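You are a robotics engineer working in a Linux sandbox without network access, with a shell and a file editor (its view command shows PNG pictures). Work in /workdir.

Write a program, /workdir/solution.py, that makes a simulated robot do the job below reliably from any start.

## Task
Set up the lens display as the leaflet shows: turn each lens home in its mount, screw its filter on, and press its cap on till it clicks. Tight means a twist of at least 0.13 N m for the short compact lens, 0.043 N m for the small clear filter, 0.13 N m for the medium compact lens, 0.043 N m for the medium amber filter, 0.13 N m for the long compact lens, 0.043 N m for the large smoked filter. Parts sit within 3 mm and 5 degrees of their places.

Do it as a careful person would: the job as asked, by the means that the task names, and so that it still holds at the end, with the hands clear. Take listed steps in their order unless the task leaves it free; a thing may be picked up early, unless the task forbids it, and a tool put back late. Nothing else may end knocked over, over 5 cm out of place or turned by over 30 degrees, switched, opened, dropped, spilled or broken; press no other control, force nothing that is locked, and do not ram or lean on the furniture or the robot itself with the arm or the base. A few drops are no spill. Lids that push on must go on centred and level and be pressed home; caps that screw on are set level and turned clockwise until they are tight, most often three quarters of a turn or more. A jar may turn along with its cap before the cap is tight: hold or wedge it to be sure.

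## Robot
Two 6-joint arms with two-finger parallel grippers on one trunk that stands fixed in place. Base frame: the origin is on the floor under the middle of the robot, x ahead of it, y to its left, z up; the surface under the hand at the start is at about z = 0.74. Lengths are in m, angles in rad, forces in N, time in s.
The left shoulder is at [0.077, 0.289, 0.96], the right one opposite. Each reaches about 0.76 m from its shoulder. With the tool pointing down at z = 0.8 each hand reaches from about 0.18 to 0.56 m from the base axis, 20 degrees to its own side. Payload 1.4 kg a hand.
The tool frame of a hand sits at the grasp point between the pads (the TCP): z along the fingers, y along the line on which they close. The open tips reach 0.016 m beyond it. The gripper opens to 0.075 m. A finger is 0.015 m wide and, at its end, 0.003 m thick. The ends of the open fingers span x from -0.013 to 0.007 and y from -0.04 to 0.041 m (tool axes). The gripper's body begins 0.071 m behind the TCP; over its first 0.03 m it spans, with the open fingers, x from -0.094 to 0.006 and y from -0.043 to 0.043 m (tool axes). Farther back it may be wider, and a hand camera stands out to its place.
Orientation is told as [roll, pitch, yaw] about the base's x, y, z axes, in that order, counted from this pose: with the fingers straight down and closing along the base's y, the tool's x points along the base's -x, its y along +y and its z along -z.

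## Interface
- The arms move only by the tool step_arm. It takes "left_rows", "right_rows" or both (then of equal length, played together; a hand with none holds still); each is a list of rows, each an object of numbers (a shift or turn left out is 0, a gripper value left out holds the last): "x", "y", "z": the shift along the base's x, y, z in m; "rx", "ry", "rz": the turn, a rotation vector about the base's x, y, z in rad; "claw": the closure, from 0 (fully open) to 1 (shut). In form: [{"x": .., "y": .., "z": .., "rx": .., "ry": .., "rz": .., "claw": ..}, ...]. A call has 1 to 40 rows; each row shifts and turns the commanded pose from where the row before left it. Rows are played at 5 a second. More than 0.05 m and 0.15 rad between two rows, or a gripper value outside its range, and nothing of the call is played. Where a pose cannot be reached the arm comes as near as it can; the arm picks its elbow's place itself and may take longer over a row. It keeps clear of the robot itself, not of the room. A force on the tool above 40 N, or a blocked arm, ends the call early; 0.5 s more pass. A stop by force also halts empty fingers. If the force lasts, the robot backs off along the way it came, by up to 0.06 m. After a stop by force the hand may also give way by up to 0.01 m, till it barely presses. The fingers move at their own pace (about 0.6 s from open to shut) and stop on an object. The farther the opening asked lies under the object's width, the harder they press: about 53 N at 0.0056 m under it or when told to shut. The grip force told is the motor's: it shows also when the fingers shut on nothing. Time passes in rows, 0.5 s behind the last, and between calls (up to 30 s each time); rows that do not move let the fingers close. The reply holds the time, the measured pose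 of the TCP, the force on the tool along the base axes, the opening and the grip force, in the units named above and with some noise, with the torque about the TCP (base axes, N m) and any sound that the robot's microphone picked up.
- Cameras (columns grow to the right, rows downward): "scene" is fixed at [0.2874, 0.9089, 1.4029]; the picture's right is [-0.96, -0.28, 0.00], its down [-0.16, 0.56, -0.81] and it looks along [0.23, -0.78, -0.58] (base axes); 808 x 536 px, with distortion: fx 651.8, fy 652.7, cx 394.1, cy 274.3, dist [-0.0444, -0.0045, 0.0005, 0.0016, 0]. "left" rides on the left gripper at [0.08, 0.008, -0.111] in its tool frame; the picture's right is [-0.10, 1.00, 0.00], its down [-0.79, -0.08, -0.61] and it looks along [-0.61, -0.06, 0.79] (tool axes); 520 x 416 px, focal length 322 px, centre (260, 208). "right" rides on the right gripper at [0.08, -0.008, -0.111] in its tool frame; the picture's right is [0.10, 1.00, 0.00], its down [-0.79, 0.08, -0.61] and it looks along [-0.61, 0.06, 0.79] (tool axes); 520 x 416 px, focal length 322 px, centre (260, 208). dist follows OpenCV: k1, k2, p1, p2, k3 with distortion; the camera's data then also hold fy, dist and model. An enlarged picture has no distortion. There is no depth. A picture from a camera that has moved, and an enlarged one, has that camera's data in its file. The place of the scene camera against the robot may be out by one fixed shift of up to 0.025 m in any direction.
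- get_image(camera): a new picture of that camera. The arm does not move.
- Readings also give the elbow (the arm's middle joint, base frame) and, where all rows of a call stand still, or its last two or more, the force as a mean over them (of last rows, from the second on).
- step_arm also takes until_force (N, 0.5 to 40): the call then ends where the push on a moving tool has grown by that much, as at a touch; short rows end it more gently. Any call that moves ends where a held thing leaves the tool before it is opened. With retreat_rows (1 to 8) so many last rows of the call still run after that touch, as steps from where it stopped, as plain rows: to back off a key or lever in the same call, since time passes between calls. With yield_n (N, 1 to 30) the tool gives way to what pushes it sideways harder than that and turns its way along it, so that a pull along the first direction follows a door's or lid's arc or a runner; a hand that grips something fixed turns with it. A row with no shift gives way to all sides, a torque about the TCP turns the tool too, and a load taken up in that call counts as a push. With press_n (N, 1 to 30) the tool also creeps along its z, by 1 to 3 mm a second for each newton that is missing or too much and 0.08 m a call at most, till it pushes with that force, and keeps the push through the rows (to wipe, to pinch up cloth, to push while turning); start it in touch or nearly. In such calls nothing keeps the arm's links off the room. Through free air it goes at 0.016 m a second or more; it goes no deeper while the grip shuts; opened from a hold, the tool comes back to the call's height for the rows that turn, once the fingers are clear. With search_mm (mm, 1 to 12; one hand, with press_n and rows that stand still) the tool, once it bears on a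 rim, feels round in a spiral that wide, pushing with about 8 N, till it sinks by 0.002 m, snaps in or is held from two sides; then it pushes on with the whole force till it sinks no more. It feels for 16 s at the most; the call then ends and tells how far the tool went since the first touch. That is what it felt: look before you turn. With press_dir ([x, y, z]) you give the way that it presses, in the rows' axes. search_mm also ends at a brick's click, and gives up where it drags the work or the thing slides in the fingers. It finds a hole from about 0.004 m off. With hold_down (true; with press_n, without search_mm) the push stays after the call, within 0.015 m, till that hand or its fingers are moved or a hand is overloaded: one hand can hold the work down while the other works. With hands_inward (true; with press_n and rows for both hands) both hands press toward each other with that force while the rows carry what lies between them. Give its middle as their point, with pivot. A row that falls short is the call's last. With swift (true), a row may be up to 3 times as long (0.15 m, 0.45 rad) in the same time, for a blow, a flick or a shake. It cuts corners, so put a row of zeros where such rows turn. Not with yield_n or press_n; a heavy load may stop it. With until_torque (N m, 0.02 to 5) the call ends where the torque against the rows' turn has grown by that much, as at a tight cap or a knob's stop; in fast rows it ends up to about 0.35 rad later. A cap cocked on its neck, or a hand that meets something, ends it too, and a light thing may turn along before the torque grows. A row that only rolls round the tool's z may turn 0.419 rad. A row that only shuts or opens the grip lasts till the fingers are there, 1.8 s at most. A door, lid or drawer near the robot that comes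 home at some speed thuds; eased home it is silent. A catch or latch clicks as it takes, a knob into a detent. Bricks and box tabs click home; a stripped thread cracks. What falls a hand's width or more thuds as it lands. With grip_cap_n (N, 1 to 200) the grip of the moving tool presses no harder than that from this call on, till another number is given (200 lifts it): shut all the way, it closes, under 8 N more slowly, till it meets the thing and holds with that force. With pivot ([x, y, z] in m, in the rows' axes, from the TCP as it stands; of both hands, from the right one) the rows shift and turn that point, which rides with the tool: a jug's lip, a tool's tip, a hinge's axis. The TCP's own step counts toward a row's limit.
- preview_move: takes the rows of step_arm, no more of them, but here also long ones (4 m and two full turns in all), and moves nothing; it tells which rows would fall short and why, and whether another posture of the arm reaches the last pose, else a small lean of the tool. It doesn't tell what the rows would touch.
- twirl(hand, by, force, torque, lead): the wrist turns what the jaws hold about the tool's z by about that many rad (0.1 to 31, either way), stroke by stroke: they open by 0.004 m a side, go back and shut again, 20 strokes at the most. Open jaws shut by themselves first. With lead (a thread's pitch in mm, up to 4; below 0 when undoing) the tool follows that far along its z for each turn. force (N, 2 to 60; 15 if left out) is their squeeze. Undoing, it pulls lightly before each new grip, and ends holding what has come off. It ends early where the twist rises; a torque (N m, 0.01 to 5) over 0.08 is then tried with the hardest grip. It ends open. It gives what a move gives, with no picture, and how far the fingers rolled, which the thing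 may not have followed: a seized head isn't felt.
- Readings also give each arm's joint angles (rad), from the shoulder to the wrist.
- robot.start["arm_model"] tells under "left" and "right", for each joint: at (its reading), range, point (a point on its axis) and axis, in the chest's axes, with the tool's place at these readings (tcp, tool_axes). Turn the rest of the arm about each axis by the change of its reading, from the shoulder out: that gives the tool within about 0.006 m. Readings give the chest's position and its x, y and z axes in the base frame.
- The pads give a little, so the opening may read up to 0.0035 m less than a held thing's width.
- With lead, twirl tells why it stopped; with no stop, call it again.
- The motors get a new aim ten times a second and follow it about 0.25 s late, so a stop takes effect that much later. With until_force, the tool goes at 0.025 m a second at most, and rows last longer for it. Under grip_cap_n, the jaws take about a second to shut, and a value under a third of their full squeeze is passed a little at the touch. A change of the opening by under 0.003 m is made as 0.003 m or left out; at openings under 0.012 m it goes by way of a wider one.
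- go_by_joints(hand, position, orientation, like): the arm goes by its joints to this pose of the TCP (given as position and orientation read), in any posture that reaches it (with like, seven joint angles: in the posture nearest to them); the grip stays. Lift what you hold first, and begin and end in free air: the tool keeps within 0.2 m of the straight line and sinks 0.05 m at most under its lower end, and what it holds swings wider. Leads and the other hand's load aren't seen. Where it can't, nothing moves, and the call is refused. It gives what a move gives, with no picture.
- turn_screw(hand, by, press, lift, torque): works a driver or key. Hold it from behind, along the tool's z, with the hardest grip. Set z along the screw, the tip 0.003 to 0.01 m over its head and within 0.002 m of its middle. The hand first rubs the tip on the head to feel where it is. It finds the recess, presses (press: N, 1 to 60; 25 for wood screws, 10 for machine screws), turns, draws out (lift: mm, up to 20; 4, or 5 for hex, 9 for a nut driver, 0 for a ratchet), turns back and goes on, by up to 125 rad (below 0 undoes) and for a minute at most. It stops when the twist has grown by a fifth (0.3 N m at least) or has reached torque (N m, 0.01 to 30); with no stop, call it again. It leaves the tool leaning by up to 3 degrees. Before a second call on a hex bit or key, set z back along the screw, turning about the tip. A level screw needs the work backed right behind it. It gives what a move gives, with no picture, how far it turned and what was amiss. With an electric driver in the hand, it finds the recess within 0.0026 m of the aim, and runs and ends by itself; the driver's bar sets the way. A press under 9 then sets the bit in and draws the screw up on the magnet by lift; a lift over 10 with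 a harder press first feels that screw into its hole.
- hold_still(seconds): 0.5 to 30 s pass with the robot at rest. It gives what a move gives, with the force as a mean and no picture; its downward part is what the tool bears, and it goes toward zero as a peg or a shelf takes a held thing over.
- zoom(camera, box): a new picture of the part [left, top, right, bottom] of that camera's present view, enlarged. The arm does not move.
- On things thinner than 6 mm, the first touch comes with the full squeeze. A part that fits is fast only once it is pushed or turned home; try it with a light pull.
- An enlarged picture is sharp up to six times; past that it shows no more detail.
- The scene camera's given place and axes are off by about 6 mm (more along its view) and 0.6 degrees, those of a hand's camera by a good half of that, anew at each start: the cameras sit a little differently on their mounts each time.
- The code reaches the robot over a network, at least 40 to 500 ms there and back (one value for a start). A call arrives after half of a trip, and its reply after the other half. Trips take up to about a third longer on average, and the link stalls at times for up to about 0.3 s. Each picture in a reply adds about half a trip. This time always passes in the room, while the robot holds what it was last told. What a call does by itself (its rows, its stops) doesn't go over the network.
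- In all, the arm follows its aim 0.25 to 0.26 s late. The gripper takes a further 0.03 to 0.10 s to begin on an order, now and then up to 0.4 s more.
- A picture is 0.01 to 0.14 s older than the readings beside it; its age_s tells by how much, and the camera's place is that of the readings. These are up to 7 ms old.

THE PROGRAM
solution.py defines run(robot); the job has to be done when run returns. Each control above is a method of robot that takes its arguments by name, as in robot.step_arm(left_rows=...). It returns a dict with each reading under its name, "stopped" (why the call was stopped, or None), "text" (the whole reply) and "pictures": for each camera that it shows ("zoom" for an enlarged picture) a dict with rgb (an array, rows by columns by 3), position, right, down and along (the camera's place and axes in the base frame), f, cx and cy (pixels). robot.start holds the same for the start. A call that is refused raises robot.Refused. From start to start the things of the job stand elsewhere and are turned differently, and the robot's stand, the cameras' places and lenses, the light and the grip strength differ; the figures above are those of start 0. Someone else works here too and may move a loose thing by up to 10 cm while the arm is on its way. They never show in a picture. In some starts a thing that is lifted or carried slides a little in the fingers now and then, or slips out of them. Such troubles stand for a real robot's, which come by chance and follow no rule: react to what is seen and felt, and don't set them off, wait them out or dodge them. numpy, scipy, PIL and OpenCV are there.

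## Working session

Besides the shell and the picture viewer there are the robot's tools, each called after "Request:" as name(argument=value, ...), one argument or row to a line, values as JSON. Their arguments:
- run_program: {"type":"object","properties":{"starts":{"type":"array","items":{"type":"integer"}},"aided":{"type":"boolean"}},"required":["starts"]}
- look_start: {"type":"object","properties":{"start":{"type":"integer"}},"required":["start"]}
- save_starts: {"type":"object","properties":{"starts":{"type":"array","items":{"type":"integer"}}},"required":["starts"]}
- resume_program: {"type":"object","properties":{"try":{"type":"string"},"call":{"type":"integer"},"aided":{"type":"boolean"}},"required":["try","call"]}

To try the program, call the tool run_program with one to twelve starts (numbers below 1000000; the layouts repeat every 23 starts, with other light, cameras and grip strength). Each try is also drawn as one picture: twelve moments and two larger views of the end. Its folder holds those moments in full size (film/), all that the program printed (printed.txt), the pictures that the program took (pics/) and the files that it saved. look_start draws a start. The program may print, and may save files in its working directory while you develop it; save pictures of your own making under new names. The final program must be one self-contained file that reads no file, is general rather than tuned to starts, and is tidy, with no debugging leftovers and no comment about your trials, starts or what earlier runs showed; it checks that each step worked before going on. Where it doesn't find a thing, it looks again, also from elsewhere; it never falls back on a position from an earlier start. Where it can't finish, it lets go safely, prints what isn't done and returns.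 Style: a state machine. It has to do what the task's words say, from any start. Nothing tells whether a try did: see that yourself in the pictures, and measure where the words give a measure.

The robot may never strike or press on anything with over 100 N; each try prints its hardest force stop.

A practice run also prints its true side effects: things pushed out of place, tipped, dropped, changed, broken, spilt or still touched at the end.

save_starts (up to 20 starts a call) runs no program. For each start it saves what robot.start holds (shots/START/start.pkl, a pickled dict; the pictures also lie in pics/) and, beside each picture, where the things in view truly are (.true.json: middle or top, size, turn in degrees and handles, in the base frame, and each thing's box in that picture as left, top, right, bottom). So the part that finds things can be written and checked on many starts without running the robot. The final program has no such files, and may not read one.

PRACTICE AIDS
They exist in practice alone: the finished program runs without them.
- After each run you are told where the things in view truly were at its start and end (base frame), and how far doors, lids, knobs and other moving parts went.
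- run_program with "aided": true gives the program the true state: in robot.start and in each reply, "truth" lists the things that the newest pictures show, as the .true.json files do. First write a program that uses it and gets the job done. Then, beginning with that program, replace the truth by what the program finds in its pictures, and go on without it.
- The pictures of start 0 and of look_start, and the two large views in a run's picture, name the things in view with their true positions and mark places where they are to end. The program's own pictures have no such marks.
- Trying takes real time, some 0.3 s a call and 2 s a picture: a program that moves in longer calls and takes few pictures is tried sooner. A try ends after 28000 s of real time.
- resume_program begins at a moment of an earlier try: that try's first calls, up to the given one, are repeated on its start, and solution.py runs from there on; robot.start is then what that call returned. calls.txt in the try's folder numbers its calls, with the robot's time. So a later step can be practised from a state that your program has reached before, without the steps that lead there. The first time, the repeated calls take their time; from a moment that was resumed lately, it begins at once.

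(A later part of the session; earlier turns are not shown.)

```bash
cd /workdir/runs; grep -v "  rows " 023_start0/log.txt | cut -c1-175 | awk 'NR>12' | grep -v "settle\|^ *[0-9]* *[0-9.]* == plan" | awk 'NR<50 || /long lens|lower|move|grip/' | head -125
```

```text
  43   72.7     large cap [463.3 -71.0 758.4][-0.01  0.01  1.  ] true [457.0 -72.0 759.0] tilt 0 yaw -52.0
  43   72.7 == next_part  left 
  43   72.7 == find short lens left [519.6 237.8 762.0] true [513.0 229.0 760.0] tilt 0 yaw 151.0
  45  102.2     search#0 short lens [515.2 235.7 759.9][-0.03  0.    1.  ] true [513.0 229.0 760.0] tilt 0 yaw 151.0
  45  102.2    move left lean 4 cost 0.1 seat spots 77
  45  102.2 == pick short lens left [515.2 235.7 759.9] true [513.0 229.0 760.0] tilt 0 yaw 151.0
  47  104.2     match#1 short lens  FAIL 0.03 5 d [23.0 6.1 7.1] tilt 0.6
  47  104.2 == find short lens left [515.2 235.7 759.9] true [601.0 229.0 760.0] tilt 0 yaw 150.0
  49  106.0     search#2 short lens [601.7 233.9 762.2][-0.02 -0.01  1.  ] true [601.0 229.0 760.0] tilt 0 yaw 150.0
  49  106.0    move left lean 20 cost 0.6 seat spots 77
  49  106.0 == pick short lens left [601.7 233.9 762.2] true [601.0 229.0 760.0] tilt 0 yaw 150.0
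  51  108.5     match#3 short lens  OK 0.92 157 d [0.1 2.3 -1.8] tilt 0.7
  54  111.6     match#4 short lens  OK 0.85 129 d [-1.4 -0.6 0.8] tilt 0.4
  60  118.5     grip [49.3] 31.0 moved [-1.5 -0.1 -1.3]
  61  120.6 == insert short lens left [600.1 235.5 761.2] true [597.0 229.0 799.0] tilt 1 yaw 150.0
  63  124.5     match#5 short lens held OK 0.87 69 d [0.8 -1.1 1.1] tilt 0.1
  63  124.5     match#6 lens display rail  OK 0.71 235 d [-1.3 -1.4 1.7] tilt 0.3
  65  126.8     match#7 short lens held OK 0.85 85 d [-0.3 0.2 0.2] tilt 0.3
  65  126.8     match#8 lens display rail  FAIL 0.56 85 d [-0.4 -0.1 0.1] tilt 0.3
  73  136.1     lower [-0.3 -0.2 1.0] rot 0.2 calls 3
  76  139.7 == tighten short lens left [289.8 83.8 779.3] true [289.0 82.0 778.0] tilt 0 yaw 110.0
  78  144.9     match#9 short lens  OK 0.85 141 d [2.3 -0.0 0.6] tilt 1.0
  80  147.1     match#10 short lens  OK 0.94 150 d [-0.8 -0.7 0.2] tilt 0.7
  84  152.7     grip [49.1] 15.5 moved [0.7 1.1 -0.4]
  86  158.3       ! stopped in row 13 (left hand): the torque grew by the amount asked; the commanded pose is now the measured one []
  86  158.3     stroke 58 of -175 lean 0 off [-3.6 -1.2 -1.3] T [-0.21, 0.03, -0.07] F [1.6, 0.3, 0.8] gap [49.1]
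  87  159.7     twist False turned 3.3 T [0.0, 0.05, 0.14] lag 0.34 moved [-0.2 -0.2 -0.4] gap [49.1]
  91  167.5     grip [49.6] 15.9 moved [-0.2 0.2 0.1]
  93  170.2       ! stopped in row 2 (left hand): the torque grew by the amount asked; the commanded pose is now the measured one []
  93  170.2     stroke 2 of -174 lean 0 off [-4.4 -2.7 -1.2] T [-0.2, -0.17, -0.12] F [-0.4, 0.8, 0.9] gap [49.3]
  94  172.0     twist False turned 3.7 T [-0.04, -0.14, 0.14] lag 0.27 moved [0.0 0.3 -0.4] gap [49.1]
  98  178.1     grip [49.6] 15.6 moved [-0.2 -0.0 0.3]
 100  180.6       ! stopped in row 3 (left hand): the torque grew by the amount asked; the commanded pose is now the measured one []
 100  180.6     stroke 2 of -174 lean 0 off [-3.0 -2.4 -0.8] T [-0.14, -0.2, -0.07] F [-0.6, 0.6, 2.0] gap [49.3]
 101  182.0     twist False turned 3.9 T [-0.07, -0.12, 0.16] lag 0.27 moved [-1.4 0.7 -0.8] gap [49.1]
 106  188.6     grip [49.6] 15.7 moved [-0.4 0.4 0.0]
 108  191.0       ! stopped in row 2 (left hand): the torque grew by the amount asked; the commanded pose is now the measured one []
 108  191.0     stroke 2 of -174 lean 0 off [-2.5 -1.2 -0.2] T [-0.12, -0.11, -0.09] F [0.3, 0.6, 0.2] gap [49.3]
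 109  193.1     twist False turned 3.5 T [-0.03, -0.11, 0.19] lag 0.31 moved [-0.1 0.1 -0.8] gap [49.3]
 114  199.9     grip [49.6] 15.9 moved [-0.6 0.2 0.6]
 116  202.2       ! stopped in row 2 (left hand): the torque grew by the amount asked; the commanded pose is now the measured one []
 116  202.2     stroke 1 of -174 lean 0 off [-2.9 -1.9 -0.1] T [-0.18, -0.14, -0.07] F [0.6, -0.8, 1.0] gap [49.3]
 117  204.0     twist False turned 3.8 T [-0.02, -0.05, 0.14] lag 0.29 moved [-1.0 0.0 -0.6] gap [49.3]
 121  209.8     grip [49.6] 15.6 moved [0.1 0.1 0.2]
 123  212.1       ! stopped in row 2 (left hand): the torque grew by the amount asked; the commanded pose is now the measured one []
 123  212.1     stroke 2 of -174 lean 1 off [-2.6 -1.8 -0.7] T [-0.18, -0.13, -0.17] F [1.1, 0.4, 1.8] gap [49.1]
 124  213.4     twist False turned 3.5 T [-0.12, -0.16, 0.1] lag 0.29 moved [0.0 0.8 -0.7] gap [49.1]
 129  220.1     grip [49.3] 16.2 moved [-1.2 -0.3 0.8]
 131  222.9       ! stopped in row 3 (left hand): the torque grew by the amount asked; the commanded pose is now the measured one []
 132  225.2     twist False turned 4.0 T [-0.06, -0.16, 0.12] lag 0.27 moved [-1.2 -0.1 -1.0] gap [49.1]
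 136  231.4     grip [49.6] 16.0 moved [-0.4 0.0 0.4]
 139  235.2     twist False turned 3.4 T [-0.17, -0.17, 0.05] lag 0.34 moved [-1.1 0.7 -0.7] gap [49.1]
 144  241.7     grip [49.6] 15.2 moved [-0.9 -1.0 0.3]
 147  245.6     twist False turned 3.3 T [0.09, 0.01, 0.12] lag 0.33 moved [-0.2 0.8 -0.5] gap [49.1]
 151  252.9     grip [49.6] 15.9 moved [-0.6 -0.3 0.5]
 154  256.6     twist False turned 3.4 T [-0.24, -0.17, 0.12] lag 0.36 moved [-1.5 0.3 -0.8] gap [49.1]
 239  388.3    move left lean 24 cost 0.5 seat spots 77
 247  397.6     grip [52.9] 32.1 moved [0.4 -1.5 1.8]
 260  414.2     lower [0.1 -0.6 0.9] rot 0.6 calls 4
 271  432.4     grip [53.6] 15.8 moved [-0.1 -0.1 2.6]
 274  439.5     twist False turned 3.6 T [0.04, 0.06, 0.19] lag 0.31 moved [-0.7 -0.8 -0.7] gap [53.3]
 279  448.5     grip [53.6] 15.6 moved [-0.3 0.9 0.7]
 282  452.1     twist True turned 3.1 T [-0.08, -0.23, 0.27] lag 0.41 moved [-1.0 -0.2 -0.9] gap [53.8]
 285  455.8 == find long lens left [750.0 531.0 768.2] true [750.0 514.0 769.0] tilt 90 yaw -56.0
 287  460.3     search#52 long lens [746.7 525.7 770.1][-0.57  0.82  0.01] true [750.0 514.0 769.0] tilt 90 yaw -56.0
 287  460.3 == roll long lens left [746.7 525.7 770.1] true [750.0 514.0 769.0] tilt 90 yaw -56.0
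 289  466.2     match#53 long lens  OK 0.91 170 d [0.7 -0.1 0.5] tilt 0.2
 295  477.4     lower [0.1 -0.1 2.4] rot 0.3 calls 3
 297  483.1 == roll long lens left [729.4 513.0 770.5] true [742.0 509.0 769.0] tilt 90 yaw -146.0
 299  484.7     match#54 long lens  OK 0.93 156 d [10.1 9.0 0.4] tilt 0.1
 306  497.6     lower [0.5 0.0 2.1] rot 0.2 calls 4
 308  503.3 == roll long lens left [721.5 509.4 770.9] true [744.0 510.0 769.0] tilt 90 yaw -146.0
 310  504.9     match#55 long lens  OK 0.66 105 d [14.5 11.4 5.1] tilt 2.0
 317  516.2     lower [0.1 -0.7 -1.5] rot 0.4 calls 4
 319  521.9    move left lean -50 cost 6.2 [400.0 420.0 818.0][0. 0. 1.] spots 77
 319  521.9 == pick long lens left [718.4 508.2 774.7] true [726.0 498.0 769.0] tilt 90 yaw -146.0
 321  529.3     match#56 long lens  OK 0.93 178 d [6.8 1.6 -6.6] tilt 2.4
 322  531.1 PRINT long lens: the way is beyond the left arm's reach
 322  531.1 == recover long lens left [724.6 509.4 769.6] true [726.0 498.0 769.0] tilt 90 yaw -146.0
 325  534.6 == find long lens left [724.6 509.4 769.6] true [726.0 498.0 769.0] tilt 90 yaw -146.0
 327  538.9     search#57 long lens [724.9 506.1 771.2][-0.57  0.82  0.01] true [726.0 498.0 769.0] tilt 90 yaw -146.0
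 327  538.9 == roll long lens left [724.9 506.1 771.2] true [726.0 498.0 769.0] tilt 90 yaw -146.0
 329  544.5     match#58 long lens  OK 0.87 150 d [-1.0 0.7 -0.4] tilt 0.3
 336  556.0     lower [1.2 -0.0 0.0] rot 0.6 calls 4
 338  561.7 == roll long lens left [706.0 494.3 770.8] true [704.0 483.0 769.0] tilt 90 yaw -146.0
 340  566.5     match#59 long lens  OK 0.95 104 d [-5.1 -1.7 -2.0] tilt 0.4
 348  579.2     lower [-0.9 0.8 -8.8] rot 0.3 calls 5
 350  584.9    move left lean 60 cost 6.5 [480.0 540.0 818.0][0. 0. 1.] spots 77
 350  584.9 == pick long lens left [682.8 480.0 769.1] true [670.0 461.0 769.0] tilt 90 yaw 34.0
 352  596.0     match#60 long lens  OK 0.94 159 d [-12.6 -10.6 1.4] tilt 0.5
 356  601.0     match#61 long lens  OK 1.00 74 d [0.8 -3.6 1.0] tilt 0.6
 363  608.8     grip [57.5] 30.2 moved [-1.1 -1.0 -3.5]
 364  611.0 == set_down long lens left [670.9 465.7 770.8] true [665.0 458.0 800.0] tilt 90 yaw 36.0
 366  616.5     match#62 long lens held OK 1.00 127 d [1.2 0.7 1.1] tilt 0.7
 370  621.9     lower [0.2 0.3 -1.8] rot 0.7 calls 3
 373  625.5    move left lean 8 cost 0.1 seat spots 70
 373  625.5 == pick long lens left [479.9 540.3 780.2] true [484.0 533.0 779.0] tilt 0 yaw 45.0
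 375  629.0     match#63 long lens  OK 0.75 150 d [-0.9 -0.9 3.5] tilt 1.5
 378  632.1     match#64 long lens  FAIL 0.25 41 d [-0.8 -1.7 0.7] tilt 2.0
 378  632.1 PRINT long lens: it is not between the fingers
 378  632.1 == recover long lens left [478.3 540.1 783.7] true [484.0 533.0 779.0] tilt 0 yaw 45.0
 381  636.0 == find long lens left [478.3 540.1 783.7] true [484.0 533.0 779.0] tilt 0 yaw 45.0
 383  637.1     search#65 long lens [480.9 539.5 782.9][-0.   -0.03  1.  ] true [484.0 533.0 779.0] tilt 0 yaw 45.0
 383  637.1    move left lean 8 cost 0.1 seat spots 70
 383  637.1 == pick long lens left [480.9 539.5 782.9] true [484.0 533.0 779.0] tilt 0 yaw 45.0
 385  639.2     match#66 long lens  OK 0.82 162 d [0.1 2.8 -2.2] tilt 1.0
 388  642.4     match#67 long lens  FAIL 0.28 45 d [-0.7 -3.6 -0.4] tilt 2.9
 388  642.4 PRINT long lens: it is not between the fingers
 388  642.4 == recover long lens left [480.9 542.0 780.7] true [484.0 533.0 779.0] tilt 0 yaw 45.0
 391  646.2 == find long lens left [480.9 542.0 780.7] true [484.0 533.0 779.0] tilt 0 yaw 45.0
 393  647.6     search#68 long lens [481.2 539.7 782.8][-0.   -0.03  1.  ] true [484.0 533.0 779.0] tilt 0 yaw 45.0
 393  647.6    move left lean 8 cost 0.1 seat spots 70
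 393  647.6 == pick long lens left [481.2 539.7 782.8] true [484.0 533.0 779.0] tilt 0 yaw 45.0
 395  649.5     match#69 long lens  OK 0.85 170 d [-0.3 2.5 -2.0] tilt 1.0
 398  652.7     match#70 long lens  FAIL 0.29 43 d [-1.1 -4.9 1.2] tilt 2.8
 398  652.7 PRINT long lens: it is not between the fingers
 398  652.7 == recover long lens left [480.9 541.9 780.7] true [484.0 533.0 779.0] tilt 0 yaw 45.0
 401  656.6 == find long lens left [480.9 541.9 780.7] true [484.0 533.0 779.0] tilt 0 yaw 45.0
 403  658.0     search#71 long lens [482.1 540.5 780.9][ 0.   -0.03  1.  ] true [484.0 533.0 779.0] tilt 0 yaw 45.0
 403  658.0    move left lean 8 cost 0.1 seat spots 70
 403  658.0 == pick long lens left [482.1 540.5 780.9] true [484.0 533.0 779.0] tilt 0 yaw 45.0
 405  660.2     match#72 long lens  OK 0.83 167 d [-1.4 1.9 -0.3] tilt 1.1
 408  663.3     match#73 long lens  FAIL 0.27 43 d [-1.7 -3.9 1.5] tilt 1.6
 408  663.3 PRINT long lens: it is not between the fingers
 408  663.3 == recover long lens left [480.9 542.0 780.6] true [484.0 533.0 779.0] tilt 0 yaw 45.0
```

```bash
cd /workdir/src; wc -l p*.py *.py | tail -30; cat p1_*.py
```

```text
   480 p7_job.py
    23 bed0.py
    17 build.py
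    53 dims2.py
    55 dv.py
   113 log_wrap.py
    37 mock.py
   161 p1_geometry.py
   227 p2_vision.py
   230 p3_things.py
   167 p4_finders.py
   287 p5_arm.py
   188 p6_plans.py
   480 p7_job.py
    23 t1.py
    21 t10.py
    11 t11.py
    31 t12.py
    13 t13.py
    13 t2.py
    30 t3.py
    21 t3b.py
    10 t3c.py
    15 t4.py
    18 t5.py
    14 t6.py
    19 t7.py
     9 t8.py
     9 t9.py
  4035 total
"""Sets up the lens display: lenses into their mounts, filters screwed on, caps pressed on.

Every part is found with the hand cameras by laying a model of its edges over the pictures. The arms are soft
and their readings a little off, so each grasp and each insertion is corrected by a look from close by.
"""
import itertools
import math
from functools import cached_property

import cv2
import numpy as np
from scipy.optimize import least_squares
from scipy.spatial.transform import Rotation

# ---------------------------------------------------------------------------------------------------------------
# Geometry
# ---------------------------------------------------------------------------------------------------------------

TABLE = 0.74
X, Y, UP = np.eye(3)
DEG = math.pi / 180


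def length(v):
    return np.linalg.norm(v, axis=-1)


def unit(v):
    v = np.asarray(v, float)
    return v / np.maximum(length(v), 1e-12)[..., None]


def rot(v):
    """Rotation matrices from rotation vectors."""
    v = np.array(v, float)
    return Rotation.from_rotvec(v.reshape(-1, 3)).as_matrix().reshape(v.shape + (3,))


def turn(axis, angles):
    return rot(np.multiply.outer(angles, axis))


def rotvec(R):
    return Rotation.from_matrix(R.reshape(-1, 3, 3)).as_rotvec().reshape(R.shape[:-1])


def angle_between(a, b):
    return np.arctan2(length(np.cross(a, b)), (a * b).sum(-1))


def swing(a, b):
    """The rotation vector of the shortest turn from direction a to direction b."""
    normal = np.cross(a, b)
    return (unit(normal) if length(normal) > 1e-9 else X) * angle_between(a, b)


def spokes(count):
    angles = np.arange(count) * 2 * math.pi / count
    return np.stack([np.cos(angles), np.sin(angles), 0 * angles], 1)


def grid(*axes):
    """All combinations of the given values, one flat array for each axis."""
    return [a.ravel() for a in np.meshgrid(*axes, indexing="ij")]


class Pose:
    """A place and a set of axes, or arrays of them."""

    def __init__(self, p=(0, 0, 0), R=np.eye(3)):
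        self.p, self.R = np.array(p, float), np.array(R, float)

    def __matmul__(self, other):
        if isinstance(other, Pose):
            return Pose(self.p + (self.R @ other.p[..., None])[..., 0], self.R @ other.R)
        other = np.asarray(other, float)
        if other.ndim == 1:
            return self.p + self.R @ other
        return self.p[..., None, :] + other @ self.R.swapaxes(-1, -2)

    def __getitem__(self, index):
        return Pose(self.p[index], self.R[index])

    @property
    def axis(self):
        return self.R[..., 2]

    def inverse(self):
        back = self.R.swapaxes(-1, -2)
        return Pose(-(back @ self.p[..., None])[..., 0], back)

    def shifted(self, shift):
        p = self.p + shift
        return Pose(p, np.broadcast_to(self.R, p.shape + (3,)))

    def turned(self, vector, about=None):
        about = self.p if about is None else about
        return (Pose(about, rot(vector)) @ self.shifted(-about))

    def gap_to(self, other):
        """The shift and the rotation vector that lead from this pose to the other."""
        return np.concatenate([other.p - self.p, rotvec(other.R @ self.R.swapaxes(-1, -2))], -1)

    def moved(self, step):
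        return Pose(self.p + step[..., :3], rot(step[..., 3:]) @ self.R)


def pointing(p, axis):
    return Pose(p, rot(swing(UP, axis)))


# ---------------------------------------------------------------------------------------------------------------
# Arm kinematics
# ---------------------------------------------------------------------------------------------------------------

SIDE = {"left": -1.0, "right": 1.0}
SHOULDER = {hand: np.array([0.06, -0.3 * side, 0.96]) for hand, side in SIDE.items()}
FINGERS_DOWN = np.diag([-1.0, 1.0, -1.0])
HIP, UPPER_ARM, FOREARM, WRIST, ELBOW_ZERO = 0.02, 0.264, 0.25224, 0.0739, 0.2402
WRIST_TO_TCP = np.array([0.044, 0, 0.1664])
JOINT_LOW = np.array([-2.583, -1.535, ELBOW_ZERO, -1.535, 0.035, -2.059])
JOINT_HIGH = np.array([3.019, 2.059, 3.054, 1.535, 3.106, 2.059])


def tool_axes(heading, lean):
    """Axes of a tool whose fingers lean from straight down towards the heading."""
    return turn(UP, heading) @ turn(Y, -np.asarray(lean)) @ FINGERS_DOWN


def forward(hand, q):
    side = SIDE[hand]
    heading, upper, fore, wrist = side * q[..., 0], q[..., 1], q[..., 1:3].sum(-1) - ELBOW_ZERO, q[..., 1:4].sum(-1)
    out = HIP + UPPER_ARM * np.sin(upper) + FOREARM * np.sin(fore) + WRIST * np.sin(wrist)
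    rise = UPPER_ARM * np.cos(upper) + FOREARM * np.cos(fore) + WRIST * np.cos(wrist)
    R = (turn(UP, heading) @ turn(Y, wrist - math.pi) @ turn(X, side * (math.pi / 2 - q[..., 4]))
         @ FINGERS_DOWN @ turn(UP, side * q[..., 5]))
    centre = np.stack([out * np.cos(heading), out * np.sin(heading), rise], -1)
    return Pose(SHOULDER[hand] + centre + R @ WRIST_TO_TCP, R)


def inverse(hand, pose):
    """Joint angles for the poses. Out of reach, the elbow's angle comes out beyond its straight position."""
    side = SIDE[hand]
    centre = pose.p - pose.R @ WRIST_TO_TCP - SHOULDER[hand]
    heading = np.arctan2(centre[..., 1], centre[..., 0])
    local = turn(UP, -heading) @ pose.R
    sway = np.arcsin(np.clip(local[..., 1, 2], -1, 1))
    wrist = np.arctan2(local[..., 0, 2], local[..., 2, 2]) % (2 * math.pi)
    roll = (turn(Y, wrist - math.pi) @ turn(X, sway) @ FINGERS_DOWN).swapaxes(-1, -2) @ local
    out, rise = length(centre[..., :2]) - HIP - WRIST * np.sin(wrist), centre[..., 2] - WRIST * np.cos(wrist)
    cosine = (out ** 2 + rise ** 2 - UPPER_ARM ** 2 - FOREARM ** 2) / (2 * UPPER_ARM * FOREARM)
    bend = np.arccos(np.clip(cosine, -1, 1))
    upper = np.arctan2(out, rise) - np.arctan2(FOREARM * np.sin(bend), UPPER_ARM + FOREARM * np.cos(bend))
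    elbow = bend + ELBOW_ZERO - np.maximum(cosine - 1, 0)
    return np.stack([side * heading, upper, elbow, wrist - upper - elbow, math.pi / 2 - side * sway,
                     side * np.arctan2(roll[..., 1, 0], roll[..., 0, 0])], -1)


def jacobian(hand, q):
    q = np.asarray(q)[..., None, :]
    return forward(hand, q).gap_to(forward(hand, q + 1e-5 * np.eye(6))).swapaxes(-1, -2) / 1e-5
```

```bash
cd /workdir/src; cat p2_*.py p3_*.py
```

```text
# ---------------------------------------------------------------------------------------------------------------
# Pictures and edge models
# ---------------------------------------------------------------------------------------------------------------

SPOKES = spokes(72)


def camera_of(picture):
    u, _, v = np.linalg.svd(np.stack([picture["right"], picture["down"], picture["along"]], 1))
    return Pose(picture["position"], u @ v)


def white_of(rgb):
    """The colour of the bare table top, which fills the brighter part of a picture."""
    pixels = rgb[::4, ::4].reshape(-1, 3).astype(float)
    total = pixels.sum(1)
    low, high = np.percentile(total, [65, 92])
    return np.median(pixels[(total >= low) & (total <= high)], 0)


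class View:
    """A picture with its camera. `screens` are convex point sets that hide what lies behind them."""

    def __init__(self, picture, camera, white, screens=()):
        self.rgb, self.camera, self.white, self.screens = picture["rgb"], camera, white, screens
        self.f, self.centre = float(picture["f"]), np.array([picture["cx"], picture["cy"]], float)
        self.size = np.array(self.rgb.shape[1::-1])

    @cached_property
    def maps(self):
        r, g, b = cv2.split(cv2.GaussianBlur(self.rgb.astype(np.float32), (0, 0), 0.7) / np.float32(self.white))
        return {"light": (r + g + b) / 3,
                "yellow": np.minimum(r, g) - b - 0.5 * np.abs(r - g),
                "green": 1.5 * (g - np.maximum(r, b)),
                "blue": b - 0.5 * (r + g),
                "amber": 2 * np.minimum(r - g, g - b)}

    @cached_property
    def blind(self):
        mask = np.zeros(self.rgb.shape[:2], np.float32)
        for points in self.screens:
            cv2.fillConvexPoly(mask, cv2.convexHull(np.int32(self.project(points))), 1)
        return mask

    def tint(self, colour):
        """How strongly each pixel has the colour, from 0 to 1."""
        return np.clip((self.maps[colour] / (self.maps["light"] + 0.08) - 0.2) / 0.3, 0, 1) * (1 - self.blind)

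    def project(self, points):
        d = (points - self.camera.p) @ self.camera.R
        return self.centre + self.f * d[..., :2] / np.maximum(d[..., 2:], 1e-3)

    def scale(self, point):
        """Pixels to the metre at this point."""
        return self.f / length(point - self.camera.p)

    def at_height(self, uv, z):
        d = np.append((uv - self.centre) / self.f, 1) @ self.camera.R.T
        return self.camera.p + d * (z - self.camera.p[2]) / min(d[2], -1e-3)

    @staticmethod
    def sample(image, uv):
        flat = np.float32(uv - 0.5).reshape(-1, 2)
        rows = np.concatenate([flat, np.zeros((1024 - len(flat) % 1024, 2), np.float32)]).reshape(-1, 1024, 2)
        values = cv2.remap(image, rows, None, cv2.INTER_LINEAR, borderMode=cv2.BORDER_REPLICATE)
        return values.ravel()[:len(flat)].reshape(uv.shape[:-1])

    def shows(self, uv):
        return ((uv > 2) & (uv < self.size - 2)).all(-1) & (self.sample(self.blind, uv) < 0.5)


def meets(eye, points, pose, cylinders, beyond=False):
    """Which sight lines from the eye to the points, or beyond, pass through (radius, low, high) cylinders."""
    o, d = pose.inverse() @ eye, (points - eye) @ pose.R
    level = np.maximum(d[:, 0] ** 2 + d[:, 1] ** 2, 1e-12)
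    nearest = -(d[:, :2] @ o[:2]) / level
    miss = o[:2] @ o[:2] - nearest ** 2 * level
    climb = np.where(np.abs(d[:, 2]) < 1e-9, 1e-9, d[:, 2])
    hit = np.zeros(len(points), bool)
    for radius, low, high in cylinders:
        half = np.sqrt(np.maximum(radius ** 2 - miss, 0) / level)
        first, second = (low - o[2]) / climb, (high - o[2]) / climb
        enter = np.maximum(nearest - half, np.minimum(first, second))
        leave = np.minimum(nearest + half, np.maximum(first, second))
        hit |= (enter < leave) & (leave > 0) & (beyond | (enter < 0.995))
    return hit


class Edges:
    """Edge points of a model with their tangents; `rise` points to the side where the named map is higher."""

    def __init__(self, points, tangents, rise, channel, silhouette=False):
        self.points, self.tangents, self.rise = np.broadcast_arrays(points, tangents, rise)
        self.channel, self.silhouette = channel, silhouette

    def where(self, keep):
        return Edges(self.points[keep], self.tangents[keep], self.rise[keep], self.channel, self.silhouette)

    def seen_in(self, view, pose, others):
        """The points that neither the hand nor other things cover, with their pixels and the normals there."""
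        points = pose @ self.points
        uv = view.project(points)
        keep = view.shows(uv)
        for other in others:
            wider = [(r + 0.0008, low - 0.0008, high + 0.0008) for r, low, high in other.cylinders]
            keep &= ~meets(view.camera.p, points, other.pose, wider, beyond=self.silhouette)
        along = unit(view.project(points + 1e-4 * self.tangents @ pose.R.T) - uv)
        normal = along[:, ::-1] * [-1, 1]
        normal *= np.where(((view.project(points + 1e-4 * self.rise @ pose.R.T) - uv) * normal).sum(1) < 0, -1, 1)[:, None]
        return self.points[keep], uv[keep], normal[keep]


def circle(radius, z, rise, channel, centre=np.zeros(3)):
    return Edges(centre + SPOKES * radius + UP * z, np.cross(UP, SPOKES), rise, channel)


def facing(eye, radius, z, centre=np.zeros(3)):
    """For each spoke, the cosine between it and the way to the eye."""
    return (unit(eye - centre - SPOKES * radius - UP * z) * SPOKES).sum(1)


def silhouette(cylinders, eye):
    """The outline of a dark stack of cylinders."""
    points, tangents, outward = [], [], []
    for radius, low, high in cylinders:
        for z, up in ((low, -1.0), (high, 1.0)):
            keep = (facing(eye, radius, z) > 0) != (up * (eye[2] - z) > 0)
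            points.append(SPOKES[keep] * radius + UP * z)
            tangents.append(np.cross(UP, SPOKES[keep]))
            outward.append(SPOKES[keep] + UP * up)
        if length(eye[:2]) > radius * 1.05:
            heights = np.arange(low + 0.001, high, 0.002)[:, None]
            for sign in (-1, 1):
                out = turn(UP, sign * math.acos(radius / length(eye[:2]))) @ unit(eye * [1, 1, 0])
                points.append(out * radius + heights * UP)
                tangents.append(0 * heights + UP)
                outward.append(0 * heights + out)
    points, tangents, outward = map(np.concatenate, (points, tangents, outward))
    side = unit(np.cross(tangents, points - eye))
    side *= np.sign((side * outward).sum(1))[:, None]
    free = ~meets(eye, points + side * 0.0002, Pose(), cylinders, beyond=True)
    return Edges(points, tangents, side, "light", silhouette=True).where(free)


def seek_edges(view, channel, uv, normal, span, scale):
    """Looks for a rising edge within `span` pixels of each point; gives where it is and how clear it is."""
    step = max(0.5, span / 20)
    t = np.arange(-math.ceil(span / step) - 3, math.ceil(span / step) + 4) * step
    beside = np.array([[-1], [0], [1]]) * np.clip(scale * 0.0004, 0.7, 2.0) * (normal[:, ::-1] * [1, -1])[:, None]
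    lines = uv[:, None] + t[:, None] * normal[:, None]
    value = view.sample(view.maps[channel], lines[:, :, None] + beside[:, None]).mean(2)
    slope = value[:, 4:] - value[:, :-4]
    contrast = slope / (view.sample(view.maps["light"], lines)[:, 2:-2] + 0.06)
    peak = (slope[:, 1:-1] >= slope[:, :-2]) & (slope[:, 1:-1] > slope[:, 2:]) & (contrast[:, 1:-1] > 0.07)
    strength = np.minimum(contrast, 0.5) * np.sqrt(np.clip(slope, 0, 0.25))
    score = peak * strength[:, 1:-1] * np.exp(-(t[3:-3] / span) ** 2)
    i, k = np.arange(len(uv)), score.argmax(1) + 1
    before, top, after = slope[i, k - 1], slope[i, k], slope[i, k + 1]
    offset = t[k + 2] + step * np.clip(0.5 * (before - after) / np.minimum(before - 2 * top + after, -1e-6), -1, 1)
    return uv + offset[:, None] * normal, (score.max(1) > 0) * np.clip(contrast[i, k] / 0.25, 0, 1)


class Fit:
    """A fitted pose; per map, how many edge points were looked for and how many were found in their places."""

    def __init__(self, pose, sought=None, found=None, information=None):
        self.pose, self.sought, self.found, self.information = pose, sought or {}, found or {}, information

    def count(self, channel=None):
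        return self.found.get(channel, 0) if channel else sum(self.found.values())

    def share(self, channel=None):
        return self.count(channel) / max(self.sought.get(channel, 0) if channel else sum(self.sought.values()), 1)


def fit_pose(views, shape, pose, reaches, spread, others=(), prior=None):
    """Moves the shape till its edges lie on those of the views; `spread` is how far it may stray from the prior."""
    prior = pose if prior is None else prior
    stiffness = np.diag(1 / np.square(spread)) if np.ndim(spread) == 1 else np.linalg.inv(spread)
    fit = Fit(pose)
    for reach in reaches:
        hits = []
        for view in views:
            scale = view.scale(pose.p)
            for edges in shape.edges(pose.inverse() @ view.camera.p):
                points, uv, normal = edges.seen_in(view, pose, others)
                if len(points):
                    uv, weight = seek_edges(view, edges.channel, uv, normal, max(reach * scale, 1.5), scale)
                    hits.append((view, edges.channel, points, uv, normal, weight, scale))
        for _ in range(4):
            fit, pull = Fit(pose, information=np.zeros((6, 6))), np.zeros(6)
            for view, channel, points, uv, normal, weight, scale in hits:
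                points = pose @ points
                d = (points - view.camera.p) @ view.camera.R
                error = ((uv - view.project(points)) * normal).sum(1)
                push = np.column_stack([normal, -(normal * d[:, :2]).sum(1) / d[:, 2]]) * view.f / d[:, 2:]
                push = push @ view.camera.R.T
                J = np.column_stack([push, np.cross(points - pose.p, push)])
                w = weight / (1 + (error / max(0.3 * reach * scale, 0.5)) ** 2) ** 2 / (0.64 + (0.0003 * scale) ** 2)
                fit.information += (J * w[:, None]).T @ J
                pull += J.T @ (w * error)
                good = (weight > 0) & (np.abs(error) < max(0.0004 * scale, 0.8))
                fit.sought[channel] = fit.sought.get(channel, 0) + len(good)
                fit.found[channel] = fit.found.get(channel, 0) + int(good.sum())
            fit.pose = pose = pose.moved(np.linalg.solve(fit.information + stiffness, pull + stiffness @ pose.gap_to(prior)))
    return fit


def slide(view, shape, pose, reach, others=()):
    """Shifts the shape across the picture by up to `reach` metres; gives the best match and its pose."""
    scale = view.scale(pose.p)
    step = max(1.0, scale * max(0.0008, reach / 16))
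    offsets = np.arange(-round(reach * scale / step), round(reach * scale / step) + 1) * step
    shifts = np.stack(grid(offsets, offsets), 1)
    score, count = np.zeros(len(shifts)), 0
    for edges in shape.edges(pose.inverse() @ view.camera.p):
        _, uv, normal = edges.where(slice(None, None, 2)).seen_in(view, pose, others)
        high, low = (shifts[:, None] + uv + sign * step * normal for sign in (1, -1))
        rise = view.sample(view.maps[edges.channel], high) - view.sample(view.maps[edges.channel], low)
        level = view.sample(view.maps["light"], high) + 0.08
        score += (np.clip(rise / level, -0.15, 0.4) * (view.sample(view.blind, high) < 0.5)).sum(1)
        count += len(uv)
    best = score.argmax()
    depth = (pose.p - view.camera.p) @ view.camera.axis
    return score[best] / max(count, 20), pose.shifted(view.camera.R[:, :2] @ shifts[best] * depth / view.f)


# ---------------------------------------------------------------------------------------------------------------
# The things of the job
# ---------------------------------------------------------------------------------------------------------------

def cylinder_distance(points, radius, low, high):
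    out = length(points[..., :2]) - radius
    over = np.abs(points[..., 2] - (low + high) / 2) - (high - low) / 2
    return np.hypot(np.maximum(out, 0), np.maximum(over, 0)) + np.minimum(np.maximum(out, over), 0)


class Part:
    """A round part. Its origin is the middle of its front face and its z points out of that face."""

    def __init__(self, name, radius, height, weight, cylinders):
        self.name, self.radius, self.height, self.weight, self.cylinders = name, radius, height, weight, cylinders
        self.pose = None
        self.base = self.rider = None
        self.seated = self.done = False

    @property
    def middle(self):
        return self.pose @ (UP * -self.height / 2)

    def distance(self, points):
        return cylinder_distance((points - self.pose.p) @ self.pose.R, self.radius, -self.height, 0)

    def riders(self):
        """The parts that sit on this one."""
        return [self.rider, *self.rider.riders()] if self.rider and self.rider.seated else []

    def hull(self):
        """Points on the rims of the part, in its own frame."""
        return np.concatenate([spokes(10) * r + UP * z for r, low, high in self.cylinders[-2:] for z in (low, high)])

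    def resting_height(self, axis):
        """Height of the origin when the part stands on the table with its axis this way."""
        return TABLE + max(r * length(axis[:2]) - z * axis[2] for r, low, high in self.cylinders for z in (low, high))

    def grip(self, heading, lean, depth):
        """Tool poses in the part's frame; the pads meet its axis `depth` behind the front face."""
        R, (pad, raised) = tool_axes(heading, lean), self.pad(np.asarray(lean))
        return Pose(np.multiply.outer(raised - depth, UP) - (R @ pad[..., None])[..., 0], R)


class Lens(Part):
    BAND = (-0.007, -0.00175)
    entry, most_turn = 0.006, 200 * DEG

    def __init__(self, name, radius, height, colour):
        knurl, rear = -(height - 0.006) / 2, 0.0078 - height
        self.barrel = [(radius - 0.0011, self.BAND[1], 0), (radius - 0.0002, *self.BAND),
                       (radius, knurl, self.BAND[0]), (radius - 0.0007, rear, knurl)]
        super().__init__(name, radius, height, 25 * height, self.barrel + [(0.017, -height, rear)])
        self.colour, self.bite = colour, min(height / 3, 0.02)

    def edges(self, eye):
        radius = self.radius - 0.0002
        band = [circle(radius, z, UP * up, self.colour).where(facing(eye, radius, z) > 0.12)
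                for z, up in zip(self.BAND, (1, -1))]
        rings, top = [], 0
        for disc in self.riders():
            rings += [(r, low + top + disc.ring, high + top + disc.ring) for r, low, high in disc.cylinders[:1]]
            top += disc.ring
        outline = silhouette(self.cylinders + rings, eye)
        return band + [outline.where(length(outline.points[:, :2]) > 0.02)]

    def pad(self, lean):
        """The point of the pads that meets the axis, and how far it lies above the depth of the grip."""
        return np.array([-0.002, 0, 0.005]), 0 * lean

    def seat(self):
        """Where the lens belongs, on its rail."""
        return self.base.mount(self.colour).shifted(UP * self.height)

    def matches(self, fit):
        return fit.share() > 0.5 and fit.count() > 45 and fit.count(self.colour) >= 0.4 * fit.sought.get(self.colour, 0) - 4


class Disc(Part):
    """A filter or a cap: a thin ring to grip, with a thread or a plug under it."""

    def __init__(self, name, radius, ring, plug, bevel):
        super().__init__(name, radius, ring + plug, 0.1, [(radius, -ring, -bevel), (radius - 0.002, -ring - plug, -ring)])
        self.ring, self.entry, self.bite = ring, plug, 0.0055

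    def edges(self, eye):
        return [silhouette(self.cylinders[:1], eye)]

    def pad(self, lean):
        x = -0.002 + 0.005 * np.minimum(lean / (35 * DEG), 1)
        return np.multiply.outer(x, X) + UP * Fingers.TIP, (0.0065 - x) * np.sin(lean)

    def seat(self):
        return Pose(self.base.pose.p + UP * self.ring)

    def matches(self, fit):
        return fit.share() > 0.45 and fit.count() > 22


class Filter(Disc):
    most_turn = 1250 * DEG

    def __init__(self, name, radius, glass):
        super().__init__(name, radius, 0.007, 0.0025, 0)
        self.glass = glass
        self.bores = [(radius - 0.0017, 0), (radius - 0.0036, -0.0034), (radius - 0.0036, -self.height)]

    def edges(self, eye):
        """The outline and, where light comes through the glass, the edge of that bright window."""
        edges = super().edges(eye)
        if self.glass != "smoked" and not self.seated and eye[2] > 0.01:
            for radius, z in self.bores:
                rim = circle(radius, z, -SPOKES, "amber" if self.glass == "amber" else "light")
                open_view = [length((eye + (rim.points - eye) * (level - eye[2]) / (z - eye[2]))[:, :2]) < bore
                             for bore, level in self.bores if level != z]
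                edges.append(rim.where(np.all(open_view, 0)))
        return edges


class Cap(Disc):
    def __init__(self, name, radius):
        super().__init__(name, radius, 0.006, 0.003, 0.0009)


class Rail:
    """Three mounts in a row. The origin is on the table under the middle one and x runs along the row."""
    name = "lens display rail"
    SPACING, DECK, RING, COLLAR, COLLAR_TOP, BORE = 0.0929, 0.018, 0.0291, 0.0241, 0.024, 0.0182
    HALF_SIZE = np.array([0.145, 0.056, 0.024])
    cylinders = ()

    def __init__(self):
        self.pose, self.colours = None, ()

    def centre(self, colour):
        return X * self.SPACING * (self.colours.index(colour) - 1)

    def mount(self, colour):
        return Pose(self.pose @ (self.centre(colour) + UP * self.DECK))

    def edges(self, eye):
        edges = []
        for colour in self.colours:
            centre = self.centre(colour)
            ring = circle(self.RING, self.DECK, -SPOKES, colour, centre)
            open_view = ~meets(eye, ring.points, Pose(centre), [(self.COLLAR + 0.0015, self.DECK, self.COLLAR_TOP)])
            near = facing(eye, self.COLLAR, self.COLLAR_TOP, centre) > 0
            edges += [ring.where(open_view),
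                      circle(self.COLLAR, self.COLLAR_TOP, SPOKES, colour, centre).where(open_view),
                      circle(self.BORE, self.COLLAR_TOP, SPOKES, "light", centre).where(near)]
        return edges

    def distance(self, points):
        beyond = np.abs((points - self.pose.p) @ self.pose.R) - self.HALF_SIZE
        return length(np.maximum(beyond, 0)) + np.minimum(beyond.max(-1), 0)

    def matches(self, fit):
        return fit.share() > 0.45 and sum(fit.count(colour) > 20 for colour in self.colours) >= 2


def make_things():
    """The rail, and the parts in the leaflet's order."""
    rail = Rail()
    lenses = [Lens("short lens", 0.025, 0.040, "yellow"), Lens("medium lens", 0.027, 0.054, "green"),
              Lens("long lens", 0.029, 0.078, "blue")]
    filters = [Filter("clear filter", 0.0205, "clear"), Filter("amber filter", 0.024, "amber"),
               Filter("smoked filter", 0.027, "smoked")]
    caps = [Cap("small cap", 0.0209), Cap("medium cap", 0.0244), Cap("large cap", 0.0274)]
    for lens, glass, cap in zip(lenses, filters, caps):
        lens.base, glass.base, cap.base = rail, lens, glass
        lens.rider, glass.rider = glass, cap
    return rail, lenses + filters + caps


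class Table:
    @staticmethod
    def distance(points):
        return points[..., 2] - TABLE


class Leaflet:
    """The leaning wall that stands for the leaflet at the back of the table."""

    @staticmethod
    def distance(points):
        return np.maximum(0.65 + 0.4 * (points[..., 2] - TABLE) - points[..., 0], np.abs(points[..., 1]) - 0.2)


class Fingers:
    """The gripper in its tool frame at a given opening."""
    TIP = 0.016
    FRONT = np.array([[0.0065, 0.0032, 0.014], [0.0065, 0.0043, 0.008], [0.0065, 0.0057, 0], [0.0065, 0.0073, -0.008],
                      [0.0065, 0.0093, -0.016], [0.0065, 0.0154, -0.03], [0.0065, 0.0227, -0.045],
                      [0.0065, 0.034, -0.066]])
    BACK = np.array([[-0.0065, 0, 0.0135], [-0.0188, 0.0001, 0], [-0.0325, 0.0011, -0.015], [-0.0459, 0.002, -0.03],
                     [-0.078, 0.003, -0.066]])
    END = np.array([[-0.004, 0.0003, TIP], [0.004, 0.0003, TIP], [0.0065, 0.001, TIP], [0.0065, 0.002, TIP]])

    def __init__(self, gap):
        self.gap = gap

    def placed(self, points, side):
        return (points + Y * self.gap / 2) * [1, side, 1]

    def edges(self, eye):
        edges = []
        for side in (-1, 1):
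            for corners, count, rise in ((self.FRONT[:6], 40, Y * side), (self.BACK[:4], 30, -Y * side),
                                         (self.END[:2], 8, -Y * side), (self.END[2:], 6, UP)):
                along = np.concatenate([[0], np.cumsum(length(np.diff(corners, axis=0)))])
                points = np.stack([np.interp(np.linspace(0, along[-1], count), along, c) for c in corners.T], 1)
                points = self.placed(points, side)
                edges.append(Edges(points, unit(np.gradient(points, axis=0)), rise, "light"))
        return edges

    def screens(self, margin):
        """Convex point sets that cover the gripper as its camera sees it."""
        tip = np.concatenate([self.END, self.FRONT[:5], self.BACK[:3], self.FRONT[4:5] * [1, 0, 1]])
        root = np.concatenate([self.FRONT[4:], self.BACK[2:], self.FRONT[4:] * [1, 0, 1]])
        body = np.stack(grid([-0.094, 0.008], [-0.06, 0.06], [-0.085, -0.062]), 1)
        pad = np.concatenate([np.eye(3), -np.eye(3)])[:, None] * margin
        return [(points + pad).reshape(-1, 3)
                for points in [body] + [self.placed(piece, side) for piece in (tip, root) for side in (-1, 1)]]

    def points(self):
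        """Points on the fingers' edges."""
        corners = np.concatenate([self.END[[0, 3]], self.FRONT[[2, 4, 5, 6, 7]], self.BACK[1:]])
        return np.concatenate([self.placed(corners, side) for side in (-1, 1)])
```

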